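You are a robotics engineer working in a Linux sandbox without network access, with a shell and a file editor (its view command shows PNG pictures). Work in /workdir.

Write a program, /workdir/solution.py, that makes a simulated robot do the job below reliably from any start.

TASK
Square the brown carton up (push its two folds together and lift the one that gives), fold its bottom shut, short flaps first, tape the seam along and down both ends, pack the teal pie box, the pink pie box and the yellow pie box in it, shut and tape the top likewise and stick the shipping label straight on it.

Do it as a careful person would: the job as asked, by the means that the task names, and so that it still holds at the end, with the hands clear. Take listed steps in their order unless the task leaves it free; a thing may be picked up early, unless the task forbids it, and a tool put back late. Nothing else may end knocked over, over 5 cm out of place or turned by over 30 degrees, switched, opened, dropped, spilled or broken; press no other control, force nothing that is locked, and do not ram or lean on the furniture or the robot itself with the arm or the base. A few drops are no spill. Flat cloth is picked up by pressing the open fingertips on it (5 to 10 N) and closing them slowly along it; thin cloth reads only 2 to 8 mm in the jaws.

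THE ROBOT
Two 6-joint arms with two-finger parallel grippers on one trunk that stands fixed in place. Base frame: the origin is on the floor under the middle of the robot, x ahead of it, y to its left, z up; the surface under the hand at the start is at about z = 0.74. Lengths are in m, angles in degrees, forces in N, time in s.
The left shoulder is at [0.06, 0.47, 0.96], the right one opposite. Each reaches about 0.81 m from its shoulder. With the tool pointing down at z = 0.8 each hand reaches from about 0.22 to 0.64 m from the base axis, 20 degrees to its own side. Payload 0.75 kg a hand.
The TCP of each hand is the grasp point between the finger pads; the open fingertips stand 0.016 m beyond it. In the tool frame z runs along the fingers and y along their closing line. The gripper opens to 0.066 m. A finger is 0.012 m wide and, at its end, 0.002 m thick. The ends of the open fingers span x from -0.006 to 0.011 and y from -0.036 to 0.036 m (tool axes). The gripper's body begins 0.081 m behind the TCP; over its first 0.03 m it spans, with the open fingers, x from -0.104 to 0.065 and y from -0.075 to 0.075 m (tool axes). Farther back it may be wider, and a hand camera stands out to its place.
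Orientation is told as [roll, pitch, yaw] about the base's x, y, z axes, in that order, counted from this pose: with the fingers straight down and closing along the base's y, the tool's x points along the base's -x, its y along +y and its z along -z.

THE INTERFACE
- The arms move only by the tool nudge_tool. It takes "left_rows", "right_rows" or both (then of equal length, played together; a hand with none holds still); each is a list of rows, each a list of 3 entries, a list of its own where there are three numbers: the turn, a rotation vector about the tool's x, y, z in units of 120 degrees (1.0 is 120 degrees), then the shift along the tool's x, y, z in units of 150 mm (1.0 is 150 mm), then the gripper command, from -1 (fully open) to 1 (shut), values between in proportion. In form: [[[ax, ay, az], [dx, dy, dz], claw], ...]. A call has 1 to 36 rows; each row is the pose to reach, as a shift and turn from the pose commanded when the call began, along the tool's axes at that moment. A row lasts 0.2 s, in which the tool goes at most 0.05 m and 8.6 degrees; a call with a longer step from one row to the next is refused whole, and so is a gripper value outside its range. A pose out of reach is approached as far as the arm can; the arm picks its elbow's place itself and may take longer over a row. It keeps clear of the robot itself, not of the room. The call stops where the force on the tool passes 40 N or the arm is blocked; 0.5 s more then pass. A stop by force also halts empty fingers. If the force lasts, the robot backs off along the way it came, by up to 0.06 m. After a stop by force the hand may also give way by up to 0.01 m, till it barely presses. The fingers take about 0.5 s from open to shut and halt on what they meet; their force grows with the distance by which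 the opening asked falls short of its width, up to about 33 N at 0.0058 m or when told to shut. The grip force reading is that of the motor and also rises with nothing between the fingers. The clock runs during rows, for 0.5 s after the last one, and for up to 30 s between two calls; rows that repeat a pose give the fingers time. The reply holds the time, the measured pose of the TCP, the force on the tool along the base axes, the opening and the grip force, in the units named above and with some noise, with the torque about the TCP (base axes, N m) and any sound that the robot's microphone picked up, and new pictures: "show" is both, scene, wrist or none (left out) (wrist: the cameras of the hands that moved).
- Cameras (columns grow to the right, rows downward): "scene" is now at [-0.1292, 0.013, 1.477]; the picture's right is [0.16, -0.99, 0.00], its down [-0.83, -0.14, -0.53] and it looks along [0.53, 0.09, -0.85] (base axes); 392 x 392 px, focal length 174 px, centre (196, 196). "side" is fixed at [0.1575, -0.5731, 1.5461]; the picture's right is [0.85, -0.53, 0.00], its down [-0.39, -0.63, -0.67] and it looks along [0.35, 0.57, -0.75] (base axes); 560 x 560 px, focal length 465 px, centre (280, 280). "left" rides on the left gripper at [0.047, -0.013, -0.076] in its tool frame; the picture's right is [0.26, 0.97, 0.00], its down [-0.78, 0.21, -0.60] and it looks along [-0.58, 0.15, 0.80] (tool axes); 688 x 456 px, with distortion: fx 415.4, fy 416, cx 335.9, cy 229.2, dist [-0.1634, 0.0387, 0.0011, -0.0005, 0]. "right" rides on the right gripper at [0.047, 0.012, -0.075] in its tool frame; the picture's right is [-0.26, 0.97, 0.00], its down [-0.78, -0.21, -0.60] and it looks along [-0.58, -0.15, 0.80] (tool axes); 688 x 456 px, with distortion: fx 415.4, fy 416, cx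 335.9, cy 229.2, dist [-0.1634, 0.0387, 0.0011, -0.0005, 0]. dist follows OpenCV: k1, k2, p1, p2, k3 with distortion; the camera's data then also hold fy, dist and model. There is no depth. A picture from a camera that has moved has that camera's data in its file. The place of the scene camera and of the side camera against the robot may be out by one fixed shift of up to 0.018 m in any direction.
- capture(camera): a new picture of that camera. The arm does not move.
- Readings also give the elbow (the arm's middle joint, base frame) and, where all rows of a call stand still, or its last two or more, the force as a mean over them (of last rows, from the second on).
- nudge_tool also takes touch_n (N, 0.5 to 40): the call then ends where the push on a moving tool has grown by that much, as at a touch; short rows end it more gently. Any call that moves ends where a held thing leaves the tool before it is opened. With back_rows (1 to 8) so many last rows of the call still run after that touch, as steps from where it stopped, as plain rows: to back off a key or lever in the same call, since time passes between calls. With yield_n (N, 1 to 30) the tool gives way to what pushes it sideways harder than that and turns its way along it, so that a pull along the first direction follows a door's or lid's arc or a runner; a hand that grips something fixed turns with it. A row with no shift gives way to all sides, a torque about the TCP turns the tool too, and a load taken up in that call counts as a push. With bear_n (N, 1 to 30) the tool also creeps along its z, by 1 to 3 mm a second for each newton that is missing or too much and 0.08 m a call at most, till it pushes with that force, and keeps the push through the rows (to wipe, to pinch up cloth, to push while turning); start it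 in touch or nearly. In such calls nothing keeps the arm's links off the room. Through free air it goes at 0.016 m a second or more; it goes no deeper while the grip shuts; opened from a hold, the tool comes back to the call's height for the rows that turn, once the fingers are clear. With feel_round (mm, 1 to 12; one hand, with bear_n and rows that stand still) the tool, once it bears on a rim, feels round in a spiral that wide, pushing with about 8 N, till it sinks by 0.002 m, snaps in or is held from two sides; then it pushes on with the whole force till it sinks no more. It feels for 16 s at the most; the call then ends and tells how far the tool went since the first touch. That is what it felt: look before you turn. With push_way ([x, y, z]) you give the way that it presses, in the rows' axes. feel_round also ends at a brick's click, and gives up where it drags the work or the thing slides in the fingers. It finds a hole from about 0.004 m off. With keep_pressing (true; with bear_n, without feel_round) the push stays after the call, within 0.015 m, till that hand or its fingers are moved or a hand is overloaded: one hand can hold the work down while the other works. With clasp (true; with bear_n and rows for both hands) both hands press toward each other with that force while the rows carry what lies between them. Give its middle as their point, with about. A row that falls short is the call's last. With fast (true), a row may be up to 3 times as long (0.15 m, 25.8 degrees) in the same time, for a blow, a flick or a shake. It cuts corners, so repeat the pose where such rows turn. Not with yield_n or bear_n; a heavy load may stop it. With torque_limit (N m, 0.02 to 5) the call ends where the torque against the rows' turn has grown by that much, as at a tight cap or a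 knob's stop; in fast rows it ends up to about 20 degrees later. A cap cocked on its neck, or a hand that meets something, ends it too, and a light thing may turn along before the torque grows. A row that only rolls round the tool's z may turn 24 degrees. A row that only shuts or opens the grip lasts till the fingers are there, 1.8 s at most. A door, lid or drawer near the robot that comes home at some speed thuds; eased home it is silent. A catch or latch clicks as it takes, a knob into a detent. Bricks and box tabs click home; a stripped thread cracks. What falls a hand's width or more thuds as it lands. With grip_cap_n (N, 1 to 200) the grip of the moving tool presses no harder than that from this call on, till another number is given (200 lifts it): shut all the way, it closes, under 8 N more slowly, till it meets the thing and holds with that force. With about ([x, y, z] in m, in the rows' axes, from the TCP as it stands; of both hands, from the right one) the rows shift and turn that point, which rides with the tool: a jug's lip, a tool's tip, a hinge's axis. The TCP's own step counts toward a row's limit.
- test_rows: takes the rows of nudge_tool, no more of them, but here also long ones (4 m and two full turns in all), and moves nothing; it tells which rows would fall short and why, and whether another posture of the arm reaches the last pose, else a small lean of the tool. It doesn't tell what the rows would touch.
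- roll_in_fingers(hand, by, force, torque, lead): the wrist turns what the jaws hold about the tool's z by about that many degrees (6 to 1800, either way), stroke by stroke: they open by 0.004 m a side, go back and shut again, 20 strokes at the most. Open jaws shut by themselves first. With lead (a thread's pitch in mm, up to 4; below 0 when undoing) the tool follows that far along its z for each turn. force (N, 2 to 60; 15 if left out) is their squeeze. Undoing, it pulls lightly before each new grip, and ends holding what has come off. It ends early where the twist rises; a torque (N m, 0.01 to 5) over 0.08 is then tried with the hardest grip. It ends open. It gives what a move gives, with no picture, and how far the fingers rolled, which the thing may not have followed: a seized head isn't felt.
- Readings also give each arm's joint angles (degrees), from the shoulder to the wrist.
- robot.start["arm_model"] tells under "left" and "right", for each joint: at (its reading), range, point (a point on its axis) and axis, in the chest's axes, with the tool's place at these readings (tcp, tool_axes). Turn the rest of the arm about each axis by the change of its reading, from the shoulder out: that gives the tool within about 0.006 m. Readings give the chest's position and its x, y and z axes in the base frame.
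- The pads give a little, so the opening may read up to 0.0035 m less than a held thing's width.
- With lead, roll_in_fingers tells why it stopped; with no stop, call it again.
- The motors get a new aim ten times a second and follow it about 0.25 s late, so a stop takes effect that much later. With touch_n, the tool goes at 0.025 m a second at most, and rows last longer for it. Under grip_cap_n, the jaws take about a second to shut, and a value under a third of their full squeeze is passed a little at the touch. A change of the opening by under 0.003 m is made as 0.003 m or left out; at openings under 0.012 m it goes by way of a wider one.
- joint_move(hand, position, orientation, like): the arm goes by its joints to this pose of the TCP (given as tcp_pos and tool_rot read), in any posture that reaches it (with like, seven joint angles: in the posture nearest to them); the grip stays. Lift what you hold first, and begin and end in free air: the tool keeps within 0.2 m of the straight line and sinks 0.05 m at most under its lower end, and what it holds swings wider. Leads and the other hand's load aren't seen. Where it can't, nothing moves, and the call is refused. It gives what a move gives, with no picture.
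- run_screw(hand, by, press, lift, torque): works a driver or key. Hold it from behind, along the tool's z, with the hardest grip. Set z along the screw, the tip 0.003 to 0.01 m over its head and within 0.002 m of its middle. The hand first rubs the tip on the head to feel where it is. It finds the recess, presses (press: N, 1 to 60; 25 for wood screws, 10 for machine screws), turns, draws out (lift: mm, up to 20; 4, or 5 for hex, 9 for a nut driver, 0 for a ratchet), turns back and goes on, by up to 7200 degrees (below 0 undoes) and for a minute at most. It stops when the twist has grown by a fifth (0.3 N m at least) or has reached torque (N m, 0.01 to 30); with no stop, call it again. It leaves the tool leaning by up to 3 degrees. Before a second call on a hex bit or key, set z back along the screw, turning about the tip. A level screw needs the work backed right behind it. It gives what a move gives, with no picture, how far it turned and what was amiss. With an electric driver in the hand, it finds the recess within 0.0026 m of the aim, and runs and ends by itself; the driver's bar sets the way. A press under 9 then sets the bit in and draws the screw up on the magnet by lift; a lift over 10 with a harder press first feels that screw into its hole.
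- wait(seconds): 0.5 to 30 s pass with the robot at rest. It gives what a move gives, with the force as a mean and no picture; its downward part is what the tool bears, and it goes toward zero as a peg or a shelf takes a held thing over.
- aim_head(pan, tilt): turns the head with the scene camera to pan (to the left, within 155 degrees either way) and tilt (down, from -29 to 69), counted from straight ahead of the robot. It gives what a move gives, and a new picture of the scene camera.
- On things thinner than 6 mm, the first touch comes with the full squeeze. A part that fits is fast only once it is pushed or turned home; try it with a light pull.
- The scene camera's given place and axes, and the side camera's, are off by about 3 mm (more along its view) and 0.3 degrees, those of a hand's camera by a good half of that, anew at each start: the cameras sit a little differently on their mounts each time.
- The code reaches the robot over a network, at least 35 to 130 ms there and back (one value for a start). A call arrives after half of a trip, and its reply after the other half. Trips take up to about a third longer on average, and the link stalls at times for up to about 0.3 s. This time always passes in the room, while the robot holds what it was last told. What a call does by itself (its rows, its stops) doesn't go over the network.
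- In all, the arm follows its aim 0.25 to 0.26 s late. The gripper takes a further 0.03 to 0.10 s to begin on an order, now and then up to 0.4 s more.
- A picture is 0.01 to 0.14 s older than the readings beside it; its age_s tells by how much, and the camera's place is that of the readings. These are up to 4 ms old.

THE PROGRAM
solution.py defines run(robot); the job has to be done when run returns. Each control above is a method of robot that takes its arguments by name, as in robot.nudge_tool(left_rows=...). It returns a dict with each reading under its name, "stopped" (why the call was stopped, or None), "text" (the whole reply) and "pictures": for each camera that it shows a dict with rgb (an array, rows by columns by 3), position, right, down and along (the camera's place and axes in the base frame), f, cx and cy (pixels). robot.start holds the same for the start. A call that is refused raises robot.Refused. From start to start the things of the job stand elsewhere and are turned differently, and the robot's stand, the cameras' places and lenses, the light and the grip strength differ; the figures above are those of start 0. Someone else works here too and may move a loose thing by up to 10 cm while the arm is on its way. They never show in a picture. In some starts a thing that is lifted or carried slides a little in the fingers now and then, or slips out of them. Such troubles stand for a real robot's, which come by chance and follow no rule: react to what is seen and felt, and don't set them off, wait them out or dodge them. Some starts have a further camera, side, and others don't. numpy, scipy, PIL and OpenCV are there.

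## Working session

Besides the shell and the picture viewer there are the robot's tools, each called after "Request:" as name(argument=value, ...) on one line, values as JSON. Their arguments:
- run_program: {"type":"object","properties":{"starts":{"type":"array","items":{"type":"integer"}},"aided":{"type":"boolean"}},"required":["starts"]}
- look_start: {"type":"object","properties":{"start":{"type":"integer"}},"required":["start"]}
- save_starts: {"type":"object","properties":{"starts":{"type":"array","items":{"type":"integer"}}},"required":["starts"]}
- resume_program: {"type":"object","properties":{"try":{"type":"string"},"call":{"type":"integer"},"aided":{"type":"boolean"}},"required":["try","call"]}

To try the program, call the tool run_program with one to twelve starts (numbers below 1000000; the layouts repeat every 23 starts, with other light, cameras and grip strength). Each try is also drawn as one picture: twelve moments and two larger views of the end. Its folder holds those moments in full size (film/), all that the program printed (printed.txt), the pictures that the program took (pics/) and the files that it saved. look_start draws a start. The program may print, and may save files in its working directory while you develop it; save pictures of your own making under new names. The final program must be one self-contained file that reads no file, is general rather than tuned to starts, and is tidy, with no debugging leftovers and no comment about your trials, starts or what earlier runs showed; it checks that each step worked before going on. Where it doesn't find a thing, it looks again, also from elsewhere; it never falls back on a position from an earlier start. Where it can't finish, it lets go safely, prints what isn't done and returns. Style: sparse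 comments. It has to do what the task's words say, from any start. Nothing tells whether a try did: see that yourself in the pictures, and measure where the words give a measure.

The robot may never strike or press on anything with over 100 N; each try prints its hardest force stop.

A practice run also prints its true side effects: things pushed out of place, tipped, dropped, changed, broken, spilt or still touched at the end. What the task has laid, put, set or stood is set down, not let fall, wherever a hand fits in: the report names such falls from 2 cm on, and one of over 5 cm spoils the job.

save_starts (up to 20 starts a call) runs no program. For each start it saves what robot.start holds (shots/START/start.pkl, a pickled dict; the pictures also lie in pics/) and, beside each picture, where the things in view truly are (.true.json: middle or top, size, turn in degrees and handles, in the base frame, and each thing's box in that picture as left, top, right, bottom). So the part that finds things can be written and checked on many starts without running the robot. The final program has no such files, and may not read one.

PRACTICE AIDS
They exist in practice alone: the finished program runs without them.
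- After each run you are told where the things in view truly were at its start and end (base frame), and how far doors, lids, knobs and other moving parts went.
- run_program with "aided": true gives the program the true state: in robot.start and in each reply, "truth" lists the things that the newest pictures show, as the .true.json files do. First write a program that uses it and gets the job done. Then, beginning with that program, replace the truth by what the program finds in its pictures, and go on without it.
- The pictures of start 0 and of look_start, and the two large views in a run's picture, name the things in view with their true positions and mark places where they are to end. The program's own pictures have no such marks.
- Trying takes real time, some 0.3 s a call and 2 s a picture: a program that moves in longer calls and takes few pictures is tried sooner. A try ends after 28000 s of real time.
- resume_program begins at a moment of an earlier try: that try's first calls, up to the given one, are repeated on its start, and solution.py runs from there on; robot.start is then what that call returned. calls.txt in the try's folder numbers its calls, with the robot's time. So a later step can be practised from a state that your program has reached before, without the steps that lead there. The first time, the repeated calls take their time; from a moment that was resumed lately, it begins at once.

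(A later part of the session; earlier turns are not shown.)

```bash
cd /workdir; for e in 16 22 23 24 25 28 40 41 42 43 45 46 48; do echo "## e$e"; cat dev/e$e.py; done; cat dev/dry.py mk.sh
```

```text
## e16
def run(robot):
    b = Bot(robot); c=[0.465,-0.065,0.742]
    crack(b,c,-90); keep(b,'crack'); T=things(b); ang(b)
    square(b,T['']['centre'],T['']['yaw'],T['left wall']['now'],0.085); keep(b,'sq')
## e22
def run(robot):
    b = restore(robot,27,'sq')
    c,R,th=pose(b,dry=(np.array([0.47,-0.168,0.818]),np.column_stack([hd(90),Z,hd(0)]),81))
    b.go(right=dict(by=[-0.03,-0.07,0.08])); c2=np.array([0.405,-0.125,0.8665])
    tumble(b,c,R,th,c2,90,-1)
    b.go(right=dict(w=0.012),hold=1); b.go(right=dict(by=[0,-0.05,0])); b.go(right=dict(w=0),hold=2)
    o,psi,th=top_of(b,(c2,standing(90,True),81),True); keep(b,'inv')
    o=o-hd(psi)*0.075*np.cos(np.radians(th))
    f=lambda t,gap=0,F=0: sflap(o,psi,1,t,np.interp(t,[0,40,100,135],[0.066,0.066,0.04,0.032]),np.interp(t,[0,60,130],[35,28,16]),10,gap,F,-1,np.interp(t,[50,120],[-0.03,-0.015]))
    d=f(0,0.03); b.jmove('left',d['p']+Z*0.06,d['R'],then=[f(t) for t in range(0,150,20)])
    b.go(left=f(0,0.03)); b.show('at',q=True); t0=0
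    for top in (30,60,90,115,135,150):
        b.play({'left':[row(f(t,0,1)) for t in np.arange(t0,top+1,5.0)]}); b.show(str(top)); pose(b,('side',)); t0=top
        if top>=90:
            t0=0.35*top; b.play({'left':[row(f(t,0,0)) for t in np.arange(top,t0-1,-8.0)]}); pose(b,('side',))
    keep(b,'short')
## e23
def run(robot):
    b = restore(robot,32,'inv')
    o,psi,th=top_of(b,(np.array([0.405,-0.127,0.8665]),standing(90,True),81),True)
    o=o-hd(psi)*0.075*np.cos(np.radians(th)); p0=b.R.p.copy(); a=hd(psi)
    f=lambda t,gap=0,F=0,off=-0.06,r=None: sflap(o+(b.R.p-p0)*[1,1,0],psi,1,t,r or np.interp(t,[0,50,100,135],[0.066,0.066,0.045,0.035]),np.interp(t,[0,60,130],[35,28,16]),24,gap,F,-1,off)
    d=f(0,0.05,0,0.055,0.01); b.jmove('left',d['p']+Z*0.1,d['R'],then=[f(t) for t in range(0,150,20)])
    b.go(left=d); b.go(left=f(0,-0.004,0.5,0.055,0.01),step=0.008,hold=1); b.show('sq'); pose(b,('side',)); b.go(left=f(0,0.02,0,0.055,0.01)); pose(b,('side',))
    b.go(left=f(0,0.02)); t0=0; keep(b,'sq')
    for top in (10,20,35,50,70,90,115,135):
        b.play({'left':[row(f(t,0,2)) for t in np.linspace(t0,top,5)],'right':[(b.R.q,0,a*2)]}); b.show(str(top)); c,R,th=pose(b,('side',),dry=(0,0,90)); t0=top
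        assert abs(th-90)<20
        if top>=90:
            t0=0.35*top; b.play({'left':[row(f(t,0,0)) for t in np.arange(top,t0-1,-8.0)],'right':[(b.R.q,0,O3)]}); pose(b,('side',))
    keep(b,'short')
## e24
def run(robot):
    b = restore(robot,33,'short')
    b.go(left=dict(by=[-0.02,0.04,0.06])); b.go(right=dict(w=0.02),hold=1); b.go(right=dict(by=[0,-0.03,0.05]))
    o,psi,th=top_of(b,(np.array([0.403,-0.136,0.8665]),standing(90,True),87),True); a=hd(psi)
    g=lambda **k: hold_tool(o,psi,-1,0.065,30,1,**k)
    b.jgo(left=g(w=0.03,up=0.06)); b.go(left=g(w=0.03)); b.go(left=g(),hold=2); b.show('hold',['left'],q=True); p0=b.L.p.copy()
    f=lambda t,gap=0,F=0: sflap(o+(b.L.p-p0)*[1,1,0],psi,-1,t,np.interp(t,[0,50,100,135],[0.066,0.066,0.045,0.035]),np.interp(t,[0,60,130],[30,25,16]),np.interp(t,[70,120],[0,12]),gap,F,1,np.interp(t,[70,115],[0.035,-0.015]))
    d=f(0,0.03); b.go(right=dict(d,p=d['p']+Z*0.045)); b.go(right=d); b.show('at',q=True); t0=0
    for top,F in ((20,2.5),(40,4.5),(70,4),(90,1),(115,0),(138,0)):
        b.play({'right':[row(f(t,0,4)) for t in np.linspace(t0,top,5)],'left':[(b.L.q,0,-a*F)]}); b.show(str(top)); c,R,th=pose(b,('side',),dry=(0,0,90)); t0=top
        assert abs(th-90)<20
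    b.play({'right':[row(f(t,0,0)) for t in np.arange(top,40,-8.0)]}); b.go(left=dict(w=0.03),hold=1); b.go(left=dict(by=[0,0.12,0.06]),right=dict(by=Z*0.07))
    o,psi,th=top_of(b,(np.array([0.403,-0.136,0.8665]),standing(90,True),87),True); keep(b,'two')
    g=lambda x,y,psi,**k: hold_tool(np.array([x,y,0.917]),psi,-1,0,0,-1,**k)
    b.jgo(right=g(*o[:2],psi,w=0.03,up=0.06)); b.go(right=g(*o[:2],psi,w=0.03)); b.go(right=g(*o[:2],psi),hold=2); b.show('hold',['right'],q=True)
    b.play({'right':[row(d) for d in path([(*o[:2],psi),(0.39,-0.128,148)],g)]}); b.go(right=dict(w=0.03),hold=1); b.go(right=dict(by=Z*0.06))
    o,psi,th=top_of(b,(np.array([0.39,-0.128,0.8665]),standing(148,True),87),True); keep(b,'set')
    S={'left':1,'right':-1}; f=lambda h,t,gap=0,F=0: lflap(o,psi,S[h],t,0.062,45,gap,F,*((0,0.03,45) if h=='left' else (0.04,-0.02,0)))
    d={h:f(h,0,0.03) for h in H}; b.jgo(**{h:dict(d[h],p=d[h]['p']+Z*0.05) for h in H}); b.go(**d); b.show('at',q=True); t0=0
    for top in (10,25,45,70,90):
        b.play({h:[row(f(h,t,0,min(6,2+t/8))) for t in np.linspace(t0,top,5)] for h in H}); b.show(str(top)); pose(b,('side',)); t0=top
    keep(b,'long')
## e25
def run(robot):
    b = restore(robot,34,'set')
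    o,psi,th=top_of(b,(np.array([0.3885,-0.1275,0.8665]),standing(147,True),87),True); world(o,psi,66,57,0,0)
    T=lambda t,**k: twist(o,psi,1,t,flip=FL,**k); d=T(0,w=0.03,back=0.06)
    b.jmove('left',d['p']+Z*0.02,d['R'],then=[T(t) for t in range(0,80,10)]); b.go(left=d); b.go(left=T(0,w=0.03)); b.go(left=T(0),hold=2); b.show('pinch',['left'],q=True)
    b.go(right=dict(by=Z*0.03)); b.go(right=lay(o,psi,0.11)); b.go(right=lay(o,psi,0.05)); b.show('over',['right'],q=True)
    world(o,psi,(60,95),(57,95),0,0); b.go(right=lay(o,psi,-0.005,F=10),step=0.008,hold=1); b.show('lay'); pose(b,('side','scene'))
    world(o,psi,95,95,(0,40),0); b.play({'left':[row(T(t,F=2)) for t in range(5,41,5)]}); b.show('45',q=True); pose(b,('side','scene'))
    world(o,psi,88,88,40,0); b.go(right=lay(o,psi,0.02,off=0.005)); b.go(right=lay(o,psi,0.11,off=0.0)); pose(b)
    world(o,psi,88,88,(40,75),0); b.play({'left':[row(T(t,F=4)) for t in range(45,76,5)]}); b.show('75',q=True); pose(b)
    world(o,psi,88,88,(75,38),0); b.play({'left':[row(T(t)) for t in range(70,37,-8)]}); b.go(left=T(38,w=0.025),hold=1); world(o,psi,88,88,38,0); b.go(left=T(38,w=0.025,back=0.05)); pose(b); keep(b,'A')
FL=-1
## e28
def run(robot):
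    b = restore(robot,35,'A')
    o,psi,th=top_of(b,(np.array([0.3876,-0.1294,0.8664]),standing(147,True),88),True); world(o,psi,82,88,34,0)
    T=lambda t,**k: twist(o,psi,1,t,flip=-1,s=0.09,**k); N=lambda t,**k: sweep(o,psi,t,**k); Q=lambda *a,**k: rpress(o,psi,*a,**k)
    b.go(left=T(34,w=0.025,back=0.04)); b.go(left=T(34,w=0.025)); b.go(left=T(34),hold=2)
    world(o,psi,88,88,(34,75),0); b.play({'left':[row(T(t,F=4)) for t in range(40,76,5)]}); world(o,psi,88,88,75,0)
    d=Q(75,0.022,-0.04); b.go(right=dict(d,p=d['p']+Z*0.09)); b.go(right=dict(d,p=d['p']+Z*0.01)); b.go(right=Q(75,0.022,-0.04,F=4),step=0.005)
    b.go(left=dict(T(75,w=0.008),F=O3),hold=1); b.go(left=T(75,w=0.008,back=0.06),step=0.015); world(o,psi,90,90,90,0); b.go(right=Q(90,0.022,-0.04,F=12),step=0.004,hold=1); b.show('far90',['right'])
    o,psi,th=top_of(b,(o-Z*0.0505,standing(147,True),88),True)
    b.go(left=dict(by=Z*0.09+hd(psi)*0.03)); b.go(left=N(0,gap=0.012,up=0.05)); b.go(left=N(0,gap=0.012)); b.go(left=N(0),step=0.006)
    world(o,psi,90,90,90,(0,90)); b.play({'left':[row(N(t,F=np.interp(t,[0,20,90],[1,4,7]))) for t in range(6,91,6)]}); b.show('near',q=True); pose(b); world(o,psi,90,90,90,90)
    b.go(left=N(90,F=14),hold=1); b.go(right=dict(F=O3,by=Z*0.02)); b.go(right=dict(by=Z*0.1+hd(psi+130)*0.08)); b.show('alone',['left']); pose(b); keep(b,'B'); world(None,0)
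    g=(0.6415,-0.52,0.773); yaw=0; T=lambda **k: gun_grip(g,yaw,LL,RO,**k)
    d=T(back=0.07); b.jmove('right',d['p']+Z*0.1,d['R'],near=[-0.7,0.4,-2.3]); g,yaw=gun_truth(b,('side','scene','right')); b.go(right=T(back=0.07)); b.go(right=T(),step=0.015,hold=1); b.settle('right'); b.show('at',['right'],q=True)
    b.go(right=dict(w=0),hold=4); b.show('grip',['right']); b.R.load=4.5; b.go(right=dict(by=Z*0.2),step=0.015,hold=3); b.show('lift',['right'],q=True); keep(b,'G'); gun_truth(b,('side','right'))
LL=25; RO=-12
## e40
def run(robot):
    b=restore(robot,49,'D'); o,psi,th=top_of(b,(np.array([0.385,-0.127,0.8665]),standing(148,True),88),True); F=5; world(o,psi,90,90,90,90); b.L.firm=b.R.firm=True
    x,y,az=0.385,-0.11,100; V=lambda *k: vee(*k,fl=-1,fr=-1)
    K=[(*o[:2],.828,psi-28,0,33,0,F),(*o[:2],.85,psi-28,0,30,0,F),(x,y,.93,az,0,10,0,F),(x,y,.93,az,-90,0,0,F),(x,y,.93,az,-180,-10,0,F),(x,y,.85,az,-180,-35,0,F),(x,y,.83,az,-180,-35,0,F)]
    P=path2(K,V); d=V(*K[0][:6],0.014)
    for h in H: b.jmove(h,d[h]["p"]+Z*0.13,d[h]['R'],then=P[h])
    b.go(**d); b.go(**V(*K[0][:6],0.004),step=0.015); b.settle(*H); b.go(**V(*K[0]),hold=2); b.show('clasp',q=True); world(None,0)
    for i in range(len(K)-1):
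        b.play({h:[row(d) for d in v] for h,v in path2(K[i:i+2],V,0.01,4).items()}); b.show(str(i)); c=pose(b,('side','scene') if i==2 else ('side',),dry=(np.array(K[i+1][:3]),))[0]
        assert np.linalg.norm(c-K[i+1][:3])<0.055
    b.go(**V(*K[-1][:6]),hold=1); b.go(**V(*K[-1][:6],0.05)); b.go(left=dict(by=Z*0.12),right=dict(by=Z*0.1)); pose(b); b.L.firm=b.R.firm=False; keep(b,'P')
## e41
def run(robot):
    b=restore(robot,54,'P'); o,psi,th=top_of(b,(np.array([0.39,-0.1135,0.7923]),standing(68,False),88),False); world(o,psi,0,0,None,0)
    PP=pies(b,('scene','side')); X,Y=0.345,-0.045
    g=lambda x,y,psi,th,**k: twist(np.array([x,y,0.8428]),psi,1,th,0,-1,s=-0.078,r=0.054,**k)
    b.go(left=dict(by=[0,0.1,0.05]),right=dict(by=Z*0.08)); d=g(*o[:2],psi,0,w=0.04,back=0.07); b.jmove('right',d['p'],d['R'],then=path([(*o[:2],psi,0),(X,Y,0,0),(X,Y,0,-95)],g))
    b.go(right=d); b.go(right=g(*o[:2],psi,0,w=0.04)); b.go(right=dict(w=0),hold=2); b.show('hold',['right'],q=True); world(None,0)
    b.play({'right':[row(d) for d in path([(*o[:2],psi,0),(X+.01,-.1,0,0),(X,Y,0,0)],g)]}); b.settle('right')
    o,psi,th=top_of(b,(np.array([X,Y,0.7923]),standing(0,False),88),False); psi=(psi+90)%180-90
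    f=lambda **k: twist(o,psi,-1,0,-15,-1,s=0.035,r=0.056,**k)
    d=f(w=0.04,back=0.06); b.jmove('left',d['p'],d['R']); b.go(left=d); b.go(left=f(w=0.04)); b.go(left=dict(w=0),hold=2); b.show('both',q=True); t0=0
    for top in (-30,-60,-97,-52):
        b.play({'right':[row(g(X,Y,0,t)) for t in np.linspace(t0,top,8)],'left':[(b.L.q,0,-Z*2)]}); b.show(str(top)); pose(b,('side',)); t0=top
    b.go(right=dict(F=-Z*2)); b.go(left=dict(w=0.03,F=O3),hold=1); b.go(left=dict(by=Z*0.06)); keep(b,'splay')
    for (c,yaw),(s,tilt,z) in zip(PP,((0.050,-18,0.7735),(-0.050,18,0.7735),(0,0,0.7625))):
        world(None,0); b.go(right=g(X,Y-0.065,0,-52,F=1),step=0.015)
        az=(yaw-10)%180+10; d=pie_tool(c,az,along=-0.003,up=0.07); b.jgo(left=dict(d,p=d['p']+Z*0.1)); b.go(left=d); b.go(left=pie_tool(c,az,along=-0.003,up=0.025)); b.settle('left'); b.go(left=pie_tool(c,az,along=-0.003),step=0.012); b.settle('left')
        b.go(left=dict(w=0),hold=5,kw=dict(grip_cap_n=6)); b.show('grip',['left'],q=True); log(b.L.grip); b.L.load=1
        b.go(left=dict(by=Z*0.04),step=0.012); b.go(left=dict(by=Z*0.13)); b.show('up',['left']); pies(b)
        b.go(right=g(X,Y,0,-52,F=1),step=0.015); b.settle('right')
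        o,psi,th=top_of(b,(np.array([X,Y,0.7923]),standing(0,False),88),False); psi=(psi+90)%180-90; world(o,psi,0,0,-52,0)
        P=lambda s,y,z,tilt,w=0: pie_tool(np.r_[(o+hd(psi)*s+hd(psi+90)*y)[:2],z],psi+90,tilt=tilt,along=-0.003,w=w)
        b.jgo(left=P(0,0.1,0.948,0)); b.play({'left':[row(d) for d in path([(0,0.1,0.948,0),(0,0.005,0.948,0),(0,-0.006,0.93,0),(s,-0.006,0.86,tilt)],P)]}); b.settle('left'); b.go(left=P(s,-0.006,z+0.02,tilt),step=0.02); b.settle('left'); b.show('in',['left'],q=True); pies(b,('side',)); b.go(left=P(s,-0.006,z,tilt),step=0.007,hold=1); b.L.load=0; b.show('down',['left']); pies(b,('side',))
        b.go(left=dict(w=0.057),hold=2); b.play({'left':[row(d) for d in path([(s,-0.006,z,tilt,0.057),(s,-0.006,0.86,tilt,0.057),(0,0,0.93,0,0.057)],P)]}); pies(b,('left',)); pose(b,('side',)); b.go(left=P(0,0.1,0.948,0,0.066))
    keep(b,'packed')
## e42
def run(robot):
    b=restore(robot,55,'packed'); X,Y=0.345,-0.045; ZT=0.8428
    g=lambda x,y,psi,th,**k: twist(np.array([x,y,ZT]),psi,1,th,0,-1,s=-0.078,r=0.054,**k)
    b.go(left=dict(by=[0,0.08,0.02])); b.play({'right':[row(g(X,Y,0,t,F=3)) for t in np.linspace(-52,8,10)]}); pose(b,('side',))
    b.play({'right':[row(d) for d in path([(X,Y,0,0),(0.36,-0.1,0,0)],lambda *k:g(*k,F=1),0.012)]}); pose(b,('side',)); b.play({'right':[row(d) for d in path([(0.36,-0.1,0,0),(0.405,-0.122,-32,0)],lambda *k:g(*k,F=1),0.012,3)]}); pose(b,('side',))
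    b.go(right=g(0.405,-0.122,-32,-10)); b.go(right=dict(w=0.04),hold=1); b.go(right=dict(by=Z*0.07))
    o,psi,th=top_of(b,(np.array([0.405,-0.122,0.7923]),standing(148,False),88),False); keep(b,'set2')
    S={'left':1,'right':-1}; FLP={'left':-1,'right':1}
    f=lambda h,t,gap=0,F=0: sflap(o,psi,S[h],t,np.interp(t,[0,50,100,135],[0.066,0.066,0.045,0.035]),np.interp(t,[0,60,130],[28,25,18]),np.interp(t,[60,120],[20,10] if h=="right" else [0,10]),gap,F,FLP[h],0)
    world(o,psi,0,0,0,-10); d={h:f(h,0,0.025) for h in H}; b.jgo(**{h:dict(d[h],p=d[h]['p']+Z*0.05) for h in H}); b.go(**d); b.show('at',q=True); t0=0
    for top in (20,45,70,100,130):
        world(o,psi,(t0,top),(t0,top),0,-10); b.play({h:[row(f(h,t,0,3)) for t in np.linspace(t0,top,6)] for h in H}); b.show(str(top)); pose(b,('side',)); t0=top
    world(o,psi,66,66,0,-10); b.play({h:[row(f(h,t)) for t in np.arange(t0,50,-8.0)] for h in H}); b.go(left=dict(by=Z*0.08),right=dict(by=Z*0.08))
    o,psi,th=top_of(b,(np.array([0.405,-0.122,0.7923]),standing(148,False),88),False); keep(b,'shorts')
    T=lambda t,**k: twist(o,psi,1,t,lam=50,flip=-1,s=0.09,**k); N=lambda t,**k: sweep(o,psi,t,**k); Q=lambda *a,**k: rpress(o,psi,*a,**k); d=T(0,w=0.03,back=0.06)
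    b.jgo(left=dict(d,p=d['p']+Z*0.03,then=[T(t) for t in range(0,80,10)])); b.go(left=d); b.go(left=T(0,w=0.03)); b.go(left=T(0),hold=2); b.show('pinch',['left'],q=True)
    b.jgo(right=lay(o,psi,0.13)); b.go(right=lay(o,psi,0.05)); b.show('over',['right'],q=True)
    world(o,psi,(60,95),(57,95),0,-10); b.go(right=lay(o,psi,-0.005,F=10),step=0.008,hold=1); b.show('lay'); pose(b,('side',))
    world(o,psi,95,95,(0,40),-10); b.play({'left':[row(T(t,F=2)) for t in range(5,41,5)]}); b.show('40'); pose(b,('side',))
    world(o,psi,88,88,40,-10); b.go(right=lay(o,psi,0.02,off=0.005)); b.go(right=lay(o,psi,0.11,off=0.0))
    world(o,psi,88,88,(40,70),-10); b.play({'left':[row(T(t,F=4)) for t in range(45,71,5)]}); pose(b,('side',)); world(o,psi,88,88,70,-10)
    d=Q(70,0.022,-0.04); b.go(right=dict(d,p=d['p']+Z*0.09)); b.go(right=dict(d,p=d['p']+Z*0.01)); b.go(right=Q(70,0.022,-0.04,F=4),step=0.005)
    b.go(left=dict(T(70,w=0.008),F=O3),hold=1); b.go(left=T(70,w=0.008,back=0.04),step=0.015); world(o,psi,90,90,90,-10); b.go(right=Q(90,0.022,-0.04,F=12),step=0.004,hold=1); b.show('far90',['right'])
    o,psi,th=top_of(b,(o-Z*0.0505,standing(148,False),88),False)
    b.go(left=dict(by=Z*0.09+hd(psi)*0.01)); b.go(left=N(-10,gap=0.012,up=0.05)); b.go(left=N(-10,gap=0.012)); b.go(left=N(-10),step=0.006)
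    world(o,psi,90,90,90,(-10,90)); b.play({'left':[row(N(t,F=np.interp(t,[0,20,90],[1,4,7]))) for t in range(-6,91,6)]}); b.show('near',q=True); pose(b); world(o,psi,90,90,90,90)
< truncated lines 155-161 >
...1,s=0.09,**k); N=lambda t,**k: sweep(o,psi,t,**k); Q=lambda *a,**k: rpress(o,psi,*a,**k); d=T(0,w=0.03,back=0.06)
    b.jgo(left=dict(d,p=d['p']+Z*0.03,then=[T(t) for t in range(0,80,10)])); b.go(left=d); b.go(left=T(0,w=0.03)); b.go(left=T(0),hold=2); b.show('pinch',['left'],q=True)
    b.jgo(right=lay(o,psi,0.13)); b.go(right=lay(o,psi,0.05)); b.show('over',['right'],q=True)
    world(o,psi,(60,95),(57,95),0,-10); b.go(right=lay(o,psi,-0.005,F=10),step=0.008,hold=1); b.show('lay'); pose(b,('side',))
    world(o,psi,95,95,(0,40),-10); b.play({'left':[row(T(t,F=2)) for t in range(5,41,5)]}); b.show('40'); pose(b,('side',))
    world(o,psi,88,88,40,-10); b.go(right=lay(o,psi,0.02,off=0.005)); b.go(right=lay(o,psi,0.11,off=0.0))
    world(o,psi,88,88,(40,70),-10); b.play({'left':[row(T(t,F=4)) for t in range(45,71,5)]}); pose(b,('side',)); world(o,psi,88,88,70,-10)
    d=Q(70,0.018,-0.04); b.go(right=dict(d,p=d['p']+Z*0.09)); b.go(right=dict(d,p=d['p']+Z*0.01)); b.go(right=Q(70,0.018,-0.04,F=4),step=0.005)
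    b.go(left=dict(T(70,w=0.008),F=O3),hold=1); b.go(left=T(70,w=0.008,back=0.04),step=0.015); world(o,psi,90,90,90,-10); b.go(right=Q(90,0.018,-0.04,F=10),step=0.004,hold=1); b.show('far90',['right']); log(b.R.excess())
    o,psi,th=top_of(b,(o-Z*0.0505,standing(148,False),88),False)
    b.go(left=dict(by=Z*0.09+hd(psi)*0.01)); b.go(left=N(-14,gap=0.012,up=0.05)); b.go(left=N(-14,gap=0.012)); b.go(left=N(-14),step=0.006)
    world(o,psi,90,90,90,(-10,90)); b.play({'left':[row(N(t,F=np.interp(t,[0,20,90],[1,4,7]))) for t in range(-12,91,6)]}); b.show('near',q=True); pose(b); world(o,psi,90,90,90,90)
    b.go(left=N(90,F=14),hold=1); b.go(right=dict(F=O3,by=Z*0.02)); b.go(right=dict(by=Z*0.1+hd(psi+130)*0.08)); b.show('alone',['left']); pose(b); keep(b,'B2')
    world(None,0); g=(0.6415,-0.52,0.773); yaw=0; T=lambda **k: gun_grip(g,yaw,25,-12,u=-0.183,**k)
    b.go(right=dict(w=0.066)); d=T(back=0.07); b.jmove('right',d['p']+[0.12,0,0.16],d['R'],near=[-0.7,0.4,-2.3]); g,yaw=gun_seen(b); b.go(right=T(back=0.07)); b.go(right=T(),step=0.015,hold=1); b.settle('right'); b.show('at',['right'],q=True); b.cap('right','g0')
    b.go(right=dict(w=0),hold=4,kw=dict(grip_cap_n=200)); b.show('grip',['right']); b.cap('right','g1'); b.R.load=4.5; b.go(right=dict(by=Z*0.2),step=0.015,hold=3); b.show('lift',['right'],q=True); b.cap('right','g2'); inhand(b,'lift')
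    GR,GP=rpy(0,-40,0)@rz(np.pi),np.array([-0.19,0.033,-0.002]); b.R.load_at=GR.T@([-0.13,0.045,0]-GP); b.jgo(right=rolled(o,psi,-0.16,0.04,-10)); b.settle('right'); GR,GP=inhand(b,'up'); b.cap('right','g3'); b.cap('scene','g4'); keep(b,'G2')
## e45
def run(robot):
    global GR,GP
    b=restore(robot,56,'shorts'); b.L.bias=b.R.bias=np.zeros(6)
    o,psi,th=top_of(b,(np.array([0.3974,-0.1146,0.7923]),standing(151,False),88),False)
    T=lambda t,**k: twist(o,psi,1,t,lam=50,flip=-1,s=0.09,**k); N=lambda t,**k: sweep(o,psi,t,**k); Q=lambda *a,**k: rpress(o,psi,*a,**k); d=T(0,w=0.03,back=0.06)
    b.jgo(left=dict(d,p=d['p']+Z*0.03,then=[T(t) for t in range(0,80,10)])); b.go(left=d); b.go(left=T(0,w=0.03)); b.go(left=T(0),hold=2); b.show('pinch',['left'],q=True)
    b.jgo(right=lay(o,psi,0.13)); b.go(right=lay(o,psi,0.05)); b.show('over',['right'],q=True)
    world(o,psi,(60,95),(57,95),0,-10); b.go(right=lay(o,psi,-0.005,F=10),step=0.008,hold=1); b.show('lay'); pose(b,('side',))
    world(o,psi,95,95,(0,40),-10); b.play({'left':[row(T(t,F=2)) for t in range(5,41,5)]}); b.show('40'); pose(b,('side',))
    world(o,psi,88,88,40,-10); b.go(right=lay(o,psi,0.02,off=0.005)); b.go(right=lay(o,psi,0.11,off=0.0))
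    world(o,psi,88,88,(40,70),-10); b.play({'left':[row(T(t,F=4)) for t in range(45,71,5)]}); pose(b,('side',)); world(o,psi,88,88,70,-10)
    d=Q(70,0.018,-0.04); b.go(right=dict(d,p=d['p']+Z*0.09)); b.go(right=dict(d,p=d['p']+Z*0.01)); b.go(right=Q(70,0.018,-0.04,F=4),step=0.005)
    b.go(left=dict(T(70,w=0.008),F=O3),hold=1); b.go(left=T(70,w=0.008,back=0.04),step=0.015); world(o,psi,90,90,90,-10); b.go(right=Q(90,0.018,-0.04,F=10),step=0.004,hold=1); b.show('far90',['right']); log(b.R.excess())
    o,psi,th=top_of(b,(o-Z*0.0505,standing(148,False),88),False)
    b.go(left=dict(by=Z*0.09+hd(psi)*0.01)); b.go(left=N(-14,gap=0.012,up=0.05)); b.go(left=N(-14,gap=0.012)); b.go(left=N(-14),step=0.006)
    world(o,psi,90,90,90,(-10,90)); b.play({'left':[row(N(t,F=np.interp(t,[0,20,90],[1,4,7]))) for t in range(-12,91,6)]}); b.show('near',q=True); pose(b); world(o,psi,90,90,90,90)
    keep(b,'N')
    for F in (8,9,10,11,12): b.go(left=N(90,F=F),hold=1); log('ramp',F,b.L.force,b.L.p.round(4),b.L.way.round(1))
    b.go(right=dict(F=O3,by=Z*0.02)); b.go(right=dict(by=Z*0.1+hd(psi+130)*0.08)); b.show('alone',['left']); pose(b); keep(b,'B2')
    for F in (11,10,9,8,7,6,5,7,9,11,12): b.go(left=N(90,F=F),hold=1); log('ramp',F,b.L.force,b.L.p.round(4))
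    pose(b); return
    world(None,0); g=(0.6415,-0.52,0.773); yaw=0; T=lambda **k: gun_grip(g,yaw,25,-12,u=-0.183,**k)
    b.go(right=dict(w=0.066)); d=T(back=0.07); b.jmove('right',d['p']+[0.12,0,0.16],d['R'],near=[-0.7,0.4,-2.3]); g,yaw=gun_seen(b); b.go(right=T(back=0.07)); b.go(right=T(),step=0.015,hold=1); b.settle('right'); b.show('at',['right'],q=True); b.cap('right','g0')
    b.go(right=dict(w=0),hold=4,kw=dict(grip_cap_n=200)); b.show('grip',['right']); b.cap('right','g1'); b.R.load=4.5; b.go(right=dict(by=Z*0.2),step=0.015,hold=3); b.show('lift',['right'],q=True); b.cap('right','g2'); inhand(b,'lift')
    GR,GP=rpy(0,-40,0)@rz(np.pi),np.array([-0.19,0.033,-0.002]); b.R.load_at=GR.T@([-0.13,0.045,0]-GP); b.jgo(right=rolled(o,psi,-0.16,0.04,-10)); b.settle('right'); GR,GP=inhand(b,'up'); b.cap('right','g3'); b.cap('scene','g4'); keep(b,'G2')
## e46
GR,GP=rpy(0,-51.8,0)@rz(np.pi),np.array([-0.1903,0.0338,-0.0071])
def run(robot):
    global GR,GP
    b = restore(robot,59,'B2'); o,psi=np.array([0.3974,-0.1142,0.8428]),150.7; K=lambda *a: rolled(o,psi,*a); b.go(left=dict(F=-Z*9))
    world(None,0); g=(0.6415,-0.52,0.773); yaw=0; T=lambda **k: gun_grip(g,yaw,25,-12,u=-0.183,**k)
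    b.go(right=dict(w=0.066)); d=T(back=0.07); b.jmove('right',d['p']+[0.12,0,0.16],d['R'],near=[-0.7,0.4,-2.3]); g,yaw=gun_seen(b); b.go(right=T(back=0.07)); b.go(right=T(),step=0.015,hold=1); b.settle('right'); b.show('at',['right'],q=True); pass
    b.go(right=dict(w=0),hold=4,kw=dict(grip_cap_n=200)); b.show('grip',['right']); b.R.load=4.5; b.go(right=dict(by=Z*0.2),step=0.015,hold=3); b.show('lift',['right'],q=True); inhand(b,'lift')
    GR,GP=rpy(0,-50,0)@rz(np.pi),np.array([-0.19,0.033,-0.002]); b.R.load_at=GR.T@([-0.13,0.045,0]-GP); b.jgo(right=rolled(o,psi,-0.16,0.04,-10)); b.settle('right'); GR,GP=inhand(b,'up'); b.cap('right','g3'); keep(b,'G2')
    b.R.at=GR.T@-GP; P=-15
    o,psi,th=top_of(b,(o-Z*0.0505,standing(150,False),88),False)
    def see(t): log('H',heard(b)); roller(b,o,psi,t)
    b.go(right=K(-0.08,0.035,P)); b.settle('right'); see('hover'); b.cap('right','h1'); b.cap('scene','h2'); inhand(b,'h'); keep(b,'H')
    b.go(right=K(-0.14,0.03,P)); b.go(right=K(-0.135,-0.06,P)); b.settle('right'); b.go(right=K(-0.1204,-0.06,P),step=0.005); b.go(right=K(-0.1204,-0.06,P,4,0),hold=2); see('wall')
    Ft=roll(b,o,psi,-0.19,-0.135,lambda t:P,lambda t:4,1,step=0.02)
    b.go(right=K(-0.1204,0.025,P,1,-Ft),step=0.006); see('over'); b.go(right=K(-0.095,0.02,P,Ft,0),step=0.006); see('in')
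    Ft=roll(b,o,psi,-0.095,0,lambda t:np.interp(t,[-0.06,0],[P,10]),lambda t:5,Ft); b.cap('left','h3'); inhand(b,'mid')
    b.go(left=dict(F=O3)); b.go(left=dict(by=Z*0.025)); S=lambda **k: steady(o,psi,lam=48,s=0.03,**k); b.go(left=S(up=0.03)); b.go(left=S()); b.go(left=S(F=8),hold=1)
    Ft=roll(b,o,psi,0,0.097,lambda t:10,lambda t:5.5,Ft); see('end')
    b.go(right=K(0.1,0.0154,50,1,3),turn=4); see('lean'); b.go(right=K(0.127,0.012,56,1,1),step=0.006,turn=2); see('over'); b.go(right=K(0.127,-0.008,60,0,0),step=0.006,turn=2); see('down'); b.go(right=K(0.1204,-0.01,60,-3,0),step=0.006,hold=1); see('wall')
    Ft=roll(b,o,psi,0.14,0.19,lambda t:60,lambda t:3,1,step=0.02); see('low'); b.cap('scene'); keep(b,'F2')
    for s,h,f in ((0.135,-0.058,55),(0.15,-0.058,40),(0.175,-0.04,30),(0.19,0.0,25),(0.19,0.04,25),(0.16,0.09,20)):
        b.go(right=K(s,h,f),step=0.01,turn=3); log(s,h,f,heard(b))
    b.go(left=dict(F=O3)); b.go(left=dict(by=Z*0.03)); b.go(left=dict(by=Z*0.08+hd(psi-60)*0.12)); inhand(b,'x')
    g=np.array([0.6415,-0.52,0.773]); T=lambda up: dict(p=g+GP+Z*up,R=gun_grip(g,0,28,-12)["R"])
    b.go(right=K(0,0.16,10)); b.jgo(right=dict(T(0.15),then=[T(u) for u in (0.1,0.07,0.05,0.03,0)])); b.show('over',['right'],q=True); inhand(b,'y'); b.go(right=T(0.1),step=0.02); b.R.load=2; b.go(right=T(0.02),step=0.008); b.R.load=0; b.go(right=T(0.003),step=0.005,hold=1); b.show('down',['right']); inhand(b,'z')
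    b.go(right=dict(w=0.045),hold=2); b.go(right=dict(by=-b.R.R[:,2]*0.08)); b.go(right=dict(by=Z*0.12)); gun_truth(b,('side',)); pose(b)
    d=aimcam(b,'left',[0.58,0.16,0.81],[0.8,0.1,-0.6],0.2,[0,0,-1]); b.jmove('left',d['p'],d['R']); b.go(left=dict(w=0.066),hold=1); b.cap('left','lab'); b.truth('label'); b.cap('scene'); b.cap('side'); keep(b,'D2')
## e48
GR,GP=rpy(0,-52.6,0)@rz(np.pi),np.array([-0.1925,0.0336,-0.0065])
def run(robot):
    b = restore(robot,60,'H'); o,psi=np.array([0.3974,-0.1143,0.8428]),150.7; P=-15; K=lambda *a: rolled(o,psi,*a)
    def see(t): log('H',heard(b)); roller(b,o,psi,t)
    b.go(right=K(-0.14,0.03,P)); b.go(right=K(-0.132,-0.055,P)); b.settle('right'); b.go(right=K(-0.1204,-0.055,P),step=0.005); b.go(right=K(-0.1204,-0.055,P,3.5,0),hold=1); see('wall')
    b.go(right=K(-0.1204,-0.006,P,3.5,0),step=0.005); see('up'); b.go(right=K(-0.122,-0.006,P),hold=1); see('ease'); b.go(right=K(-0.122,0.024,P),step=0.008); see('over'); b.go(right=K(-0.099,0.022,P),step=0.008); b.settle('right'); see('in')
    b.go(right=K(-0.099,0.0154,P,0,5),step=0.004); see('press'); Ft=0.5
    Ft=roll(b,o,psi,-0.099,0,lambda t:np.interp(t,[-0.06,0],[P,10]),lambda t:5,Ft); inhand(b,'mid')
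    b.go(left=dict(F=O3)); b.go(left=dict(by=Z*0.025)); S=lambda **k: steady(o,psi,lam=48,s=0.03,**k); b.go(left=S(up=0.03)); b.go(left=S()); b.go(left=S(F=8),hold=1)
    Ft=roll(b,o,psi,0,0.097,lambda t:10,lambda t:5.5,Ft); see('end')
    b.go(right=K(0.1,0.02,10)); see('ease'); b.go(right=K(0.132,0.018,58),step=0.008,turn=5); see('over'); b.go(right=K(0.13,-0.008,60),step=0.008); b.settle('right'); see('down'); b.go(right=K(0.1204,-0.008,60),step=0.005); b.go(right=K(0.1204,-0.008,60,-3.5,0),hold=1); see('wall')
    b.go(right=K(0.1204,-0.052,60,-3.5,0.5),step=0.005,hold=1); see('low'); b.go(right=K(0.122,-0.052,60)); b.cap('scene'); keep(b,'F2')
    for s,h,f in ((0.135,-0.058,55),(0.15,-0.058,40),(0.175,-0.04,30),(0.19,0.0,25),(0.19,0.04,25),(0.16,0.09,20)):
        b.go(right=K(s,h,f),step=0.01,turn=3); log(s,h,f,heard(b))
    b.go(left=dict(F=O3)); b.go(left=dict(by=Z*0.03)); b.go(left=dict(by=Z*0.08+hd(psi-60)*0.12)); inhand(b,'x')
    g=np.array([0.6415,-0.52,0.773]); T=lambda up: dict(p=g+GP+Z*up,R=gun_grip(g,0,28,-12)["R"])
    b.go(right=K(0.05,0.13,10)); b.jgo(right=dict(T(0.15),then=[T(u) for u in (0.1,0.07,0.05,0.03,0)])); b.show('over',['right'],q=True); inhand(b,'y'); b.go(right=T(0.1),step=0.02); b.R.load=2; b.go(right=T(0.02),step=0.008); b.R.load=0; b.go(right=T(0.003),step=0.005,hold=1); b.show('down',['right']); inhand(b,'z')
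    b.go(right=dict(w=0.045),hold=2); b.go(right=dict(by=-b.R.R[:,2]*0.08)); b.go(right=dict(by=Z*0.12)); gun_truth(b,('side',)); pose(b)
    d=aimcam(b,'left',[0.58,0.16,0.81],[0.8,0.1,-0.6],0.2,[0,0,-1]); b.jmove('left',d['p'],d['R']); b.go(left=dict(w=0.066),hold=1); b.cap('left','lab'); b.truth('label'); b.cap('scene'); b.cap('side'); keep(b,'D2')
# dry run of solution.py with an ideal robot
import pickle,sys,os,copy,numpy as np,warnings,traceback
warnings.simplefilter('ignore')
os.makedirs('/tmp/dry',exist_ok=True); src=open('/workdir/solution.py').read(); st=pickle.load(open('/workdir/shots/%s/start.pkl'%(sys.argv[1] if len(sys.argv)>1 else 22),'rb')); os.chdir('/tmp/dry')
G={'DRY':True}; exec(compile(src,'solution.py','exec'),G); K={'np':np}; exec(''.join(open('/workdir/dev/%s.py'%f).read() for f in('base','kin','geo')),K)
HH=('left','right')
class Fake:
    class Refused(Exception): pass
    def __init__(s):
        st['truth']=eval(open('/workdir/dev/drytruth.txt').read()); s.start=st; s.d=dict(st); s.d['text']=''; s.arm={h:K['Arm'](st['arm_model'][h]) for h in HH}; s.n=0
    def check(s,b,QQ,n):
        worst={}
        def bad(key,v,lim):
            if v<lim: worst[key]=min(worst.get(key,9),round(float(v),3))
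        for h in HH:
            arm=s.arm[h]
            for q,w in QQ.get(h,[]):
                bad(h[0]+'lim',min((q-arm.rng[:,0]).min(),(arm.rng[:,1]-q).min()),0.1); bad(h[0]+'straight',q[2]-0.196,0.3); bad(h[0]+'sing',abs(q[4]),0.12)
                for e,v in K['gaps'](arm,h,q,w).items(): bad(h[0]+e,v,-0.003 if e=='table' else 0.003)
        W=G.get('WORLD')
        for h in QQ if W else ():
            for i,(q,w) in enumerate(QQ[h]):
                p,R=s.arm[h].fk(q); pl=K['plates'](W[0],W[1],[np.linspace(*t,n)[i] if isinstance(t,tuple) else t for t in W[2]])
                for pn,P in K['parts'](h,w).items():
                    if pn=='tip': continue
                    for e,(o,A,lo,hi) in pl.items(): bad(h[0]+':'+pn+'/'+e,K['box_gap']((p+P@R.T-o)@A,lo,hi).min(),0.006)
        for i in range(n): bad('arms',K['apart'](*[K['limb'](s.arm[h],h,*(QQ[h][i] if h in QQ else (b.h[h].q,b.h[h].w))) for h in HH]),0.02)
        if worst:
            ln=[f for f in traceback.extract_stack() if f.filename=='solution.py' and f.name not in('play','go','jgo','settle')][-2:]
            print(ln[-1].name,'c%d'%b.n,src.split('\n')[ln[-1].lineno-1].strip()[:30],'|',' '.join('%s %.0f'%(k,v*1000) for k,v in worst.items()))
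    def nudge_tool(s,**k):
        d=s.d=dict(s.d)
        for h in HH:
            if h+'_rows' not in k: continue
            p0=np.array(d[h+'_tcp_pos']); R0=K['rpy'](*d[h+'_tool_rot']); q=K['q6'](d[h+'_joint angles'])
            for i,(a,t,c) in enumerate(k[h+'_rows']):
                p=p0+R0@np.array(t)*.15; R=R0@K['ex'](np.radians(np.array(a)*120)); q,m=s.arm[h].ik(p,R,q)
            b=G['BOT'].h[h]; q=b.q-b.dq; p,R=s.arm[h].fk(q)
            d[h+'_tcp_pos']=p.tolist(); d[h+'_tool_rot']=K['to_rpy'](R).tolist(); d[h+'_joint angles']=np.degrees(np.insert(q,2,0)).tolist()
        return d
    def joint_move(s,hand,position,orientation,like):
        d=s.d=dict(s.d); d[hand+'_tcp_pos']=position; d[hand+'_tool_rot']=orientation; d[hand+'_joint angles']=like; return d
    def capture(s,camera): return s.d
    def wait(s,seconds): return s.d
    def aim_head(s,pan,tilt): return s.d
G['DRYSHOW']=1; G['run'](Fake())
os.system('grep -E "UNREACH|JUMP" log.txt | head -4')
#!/bin/sh
cd /workdir; cat "$@" > solution.py; python3 -m py_compile solution.py
```

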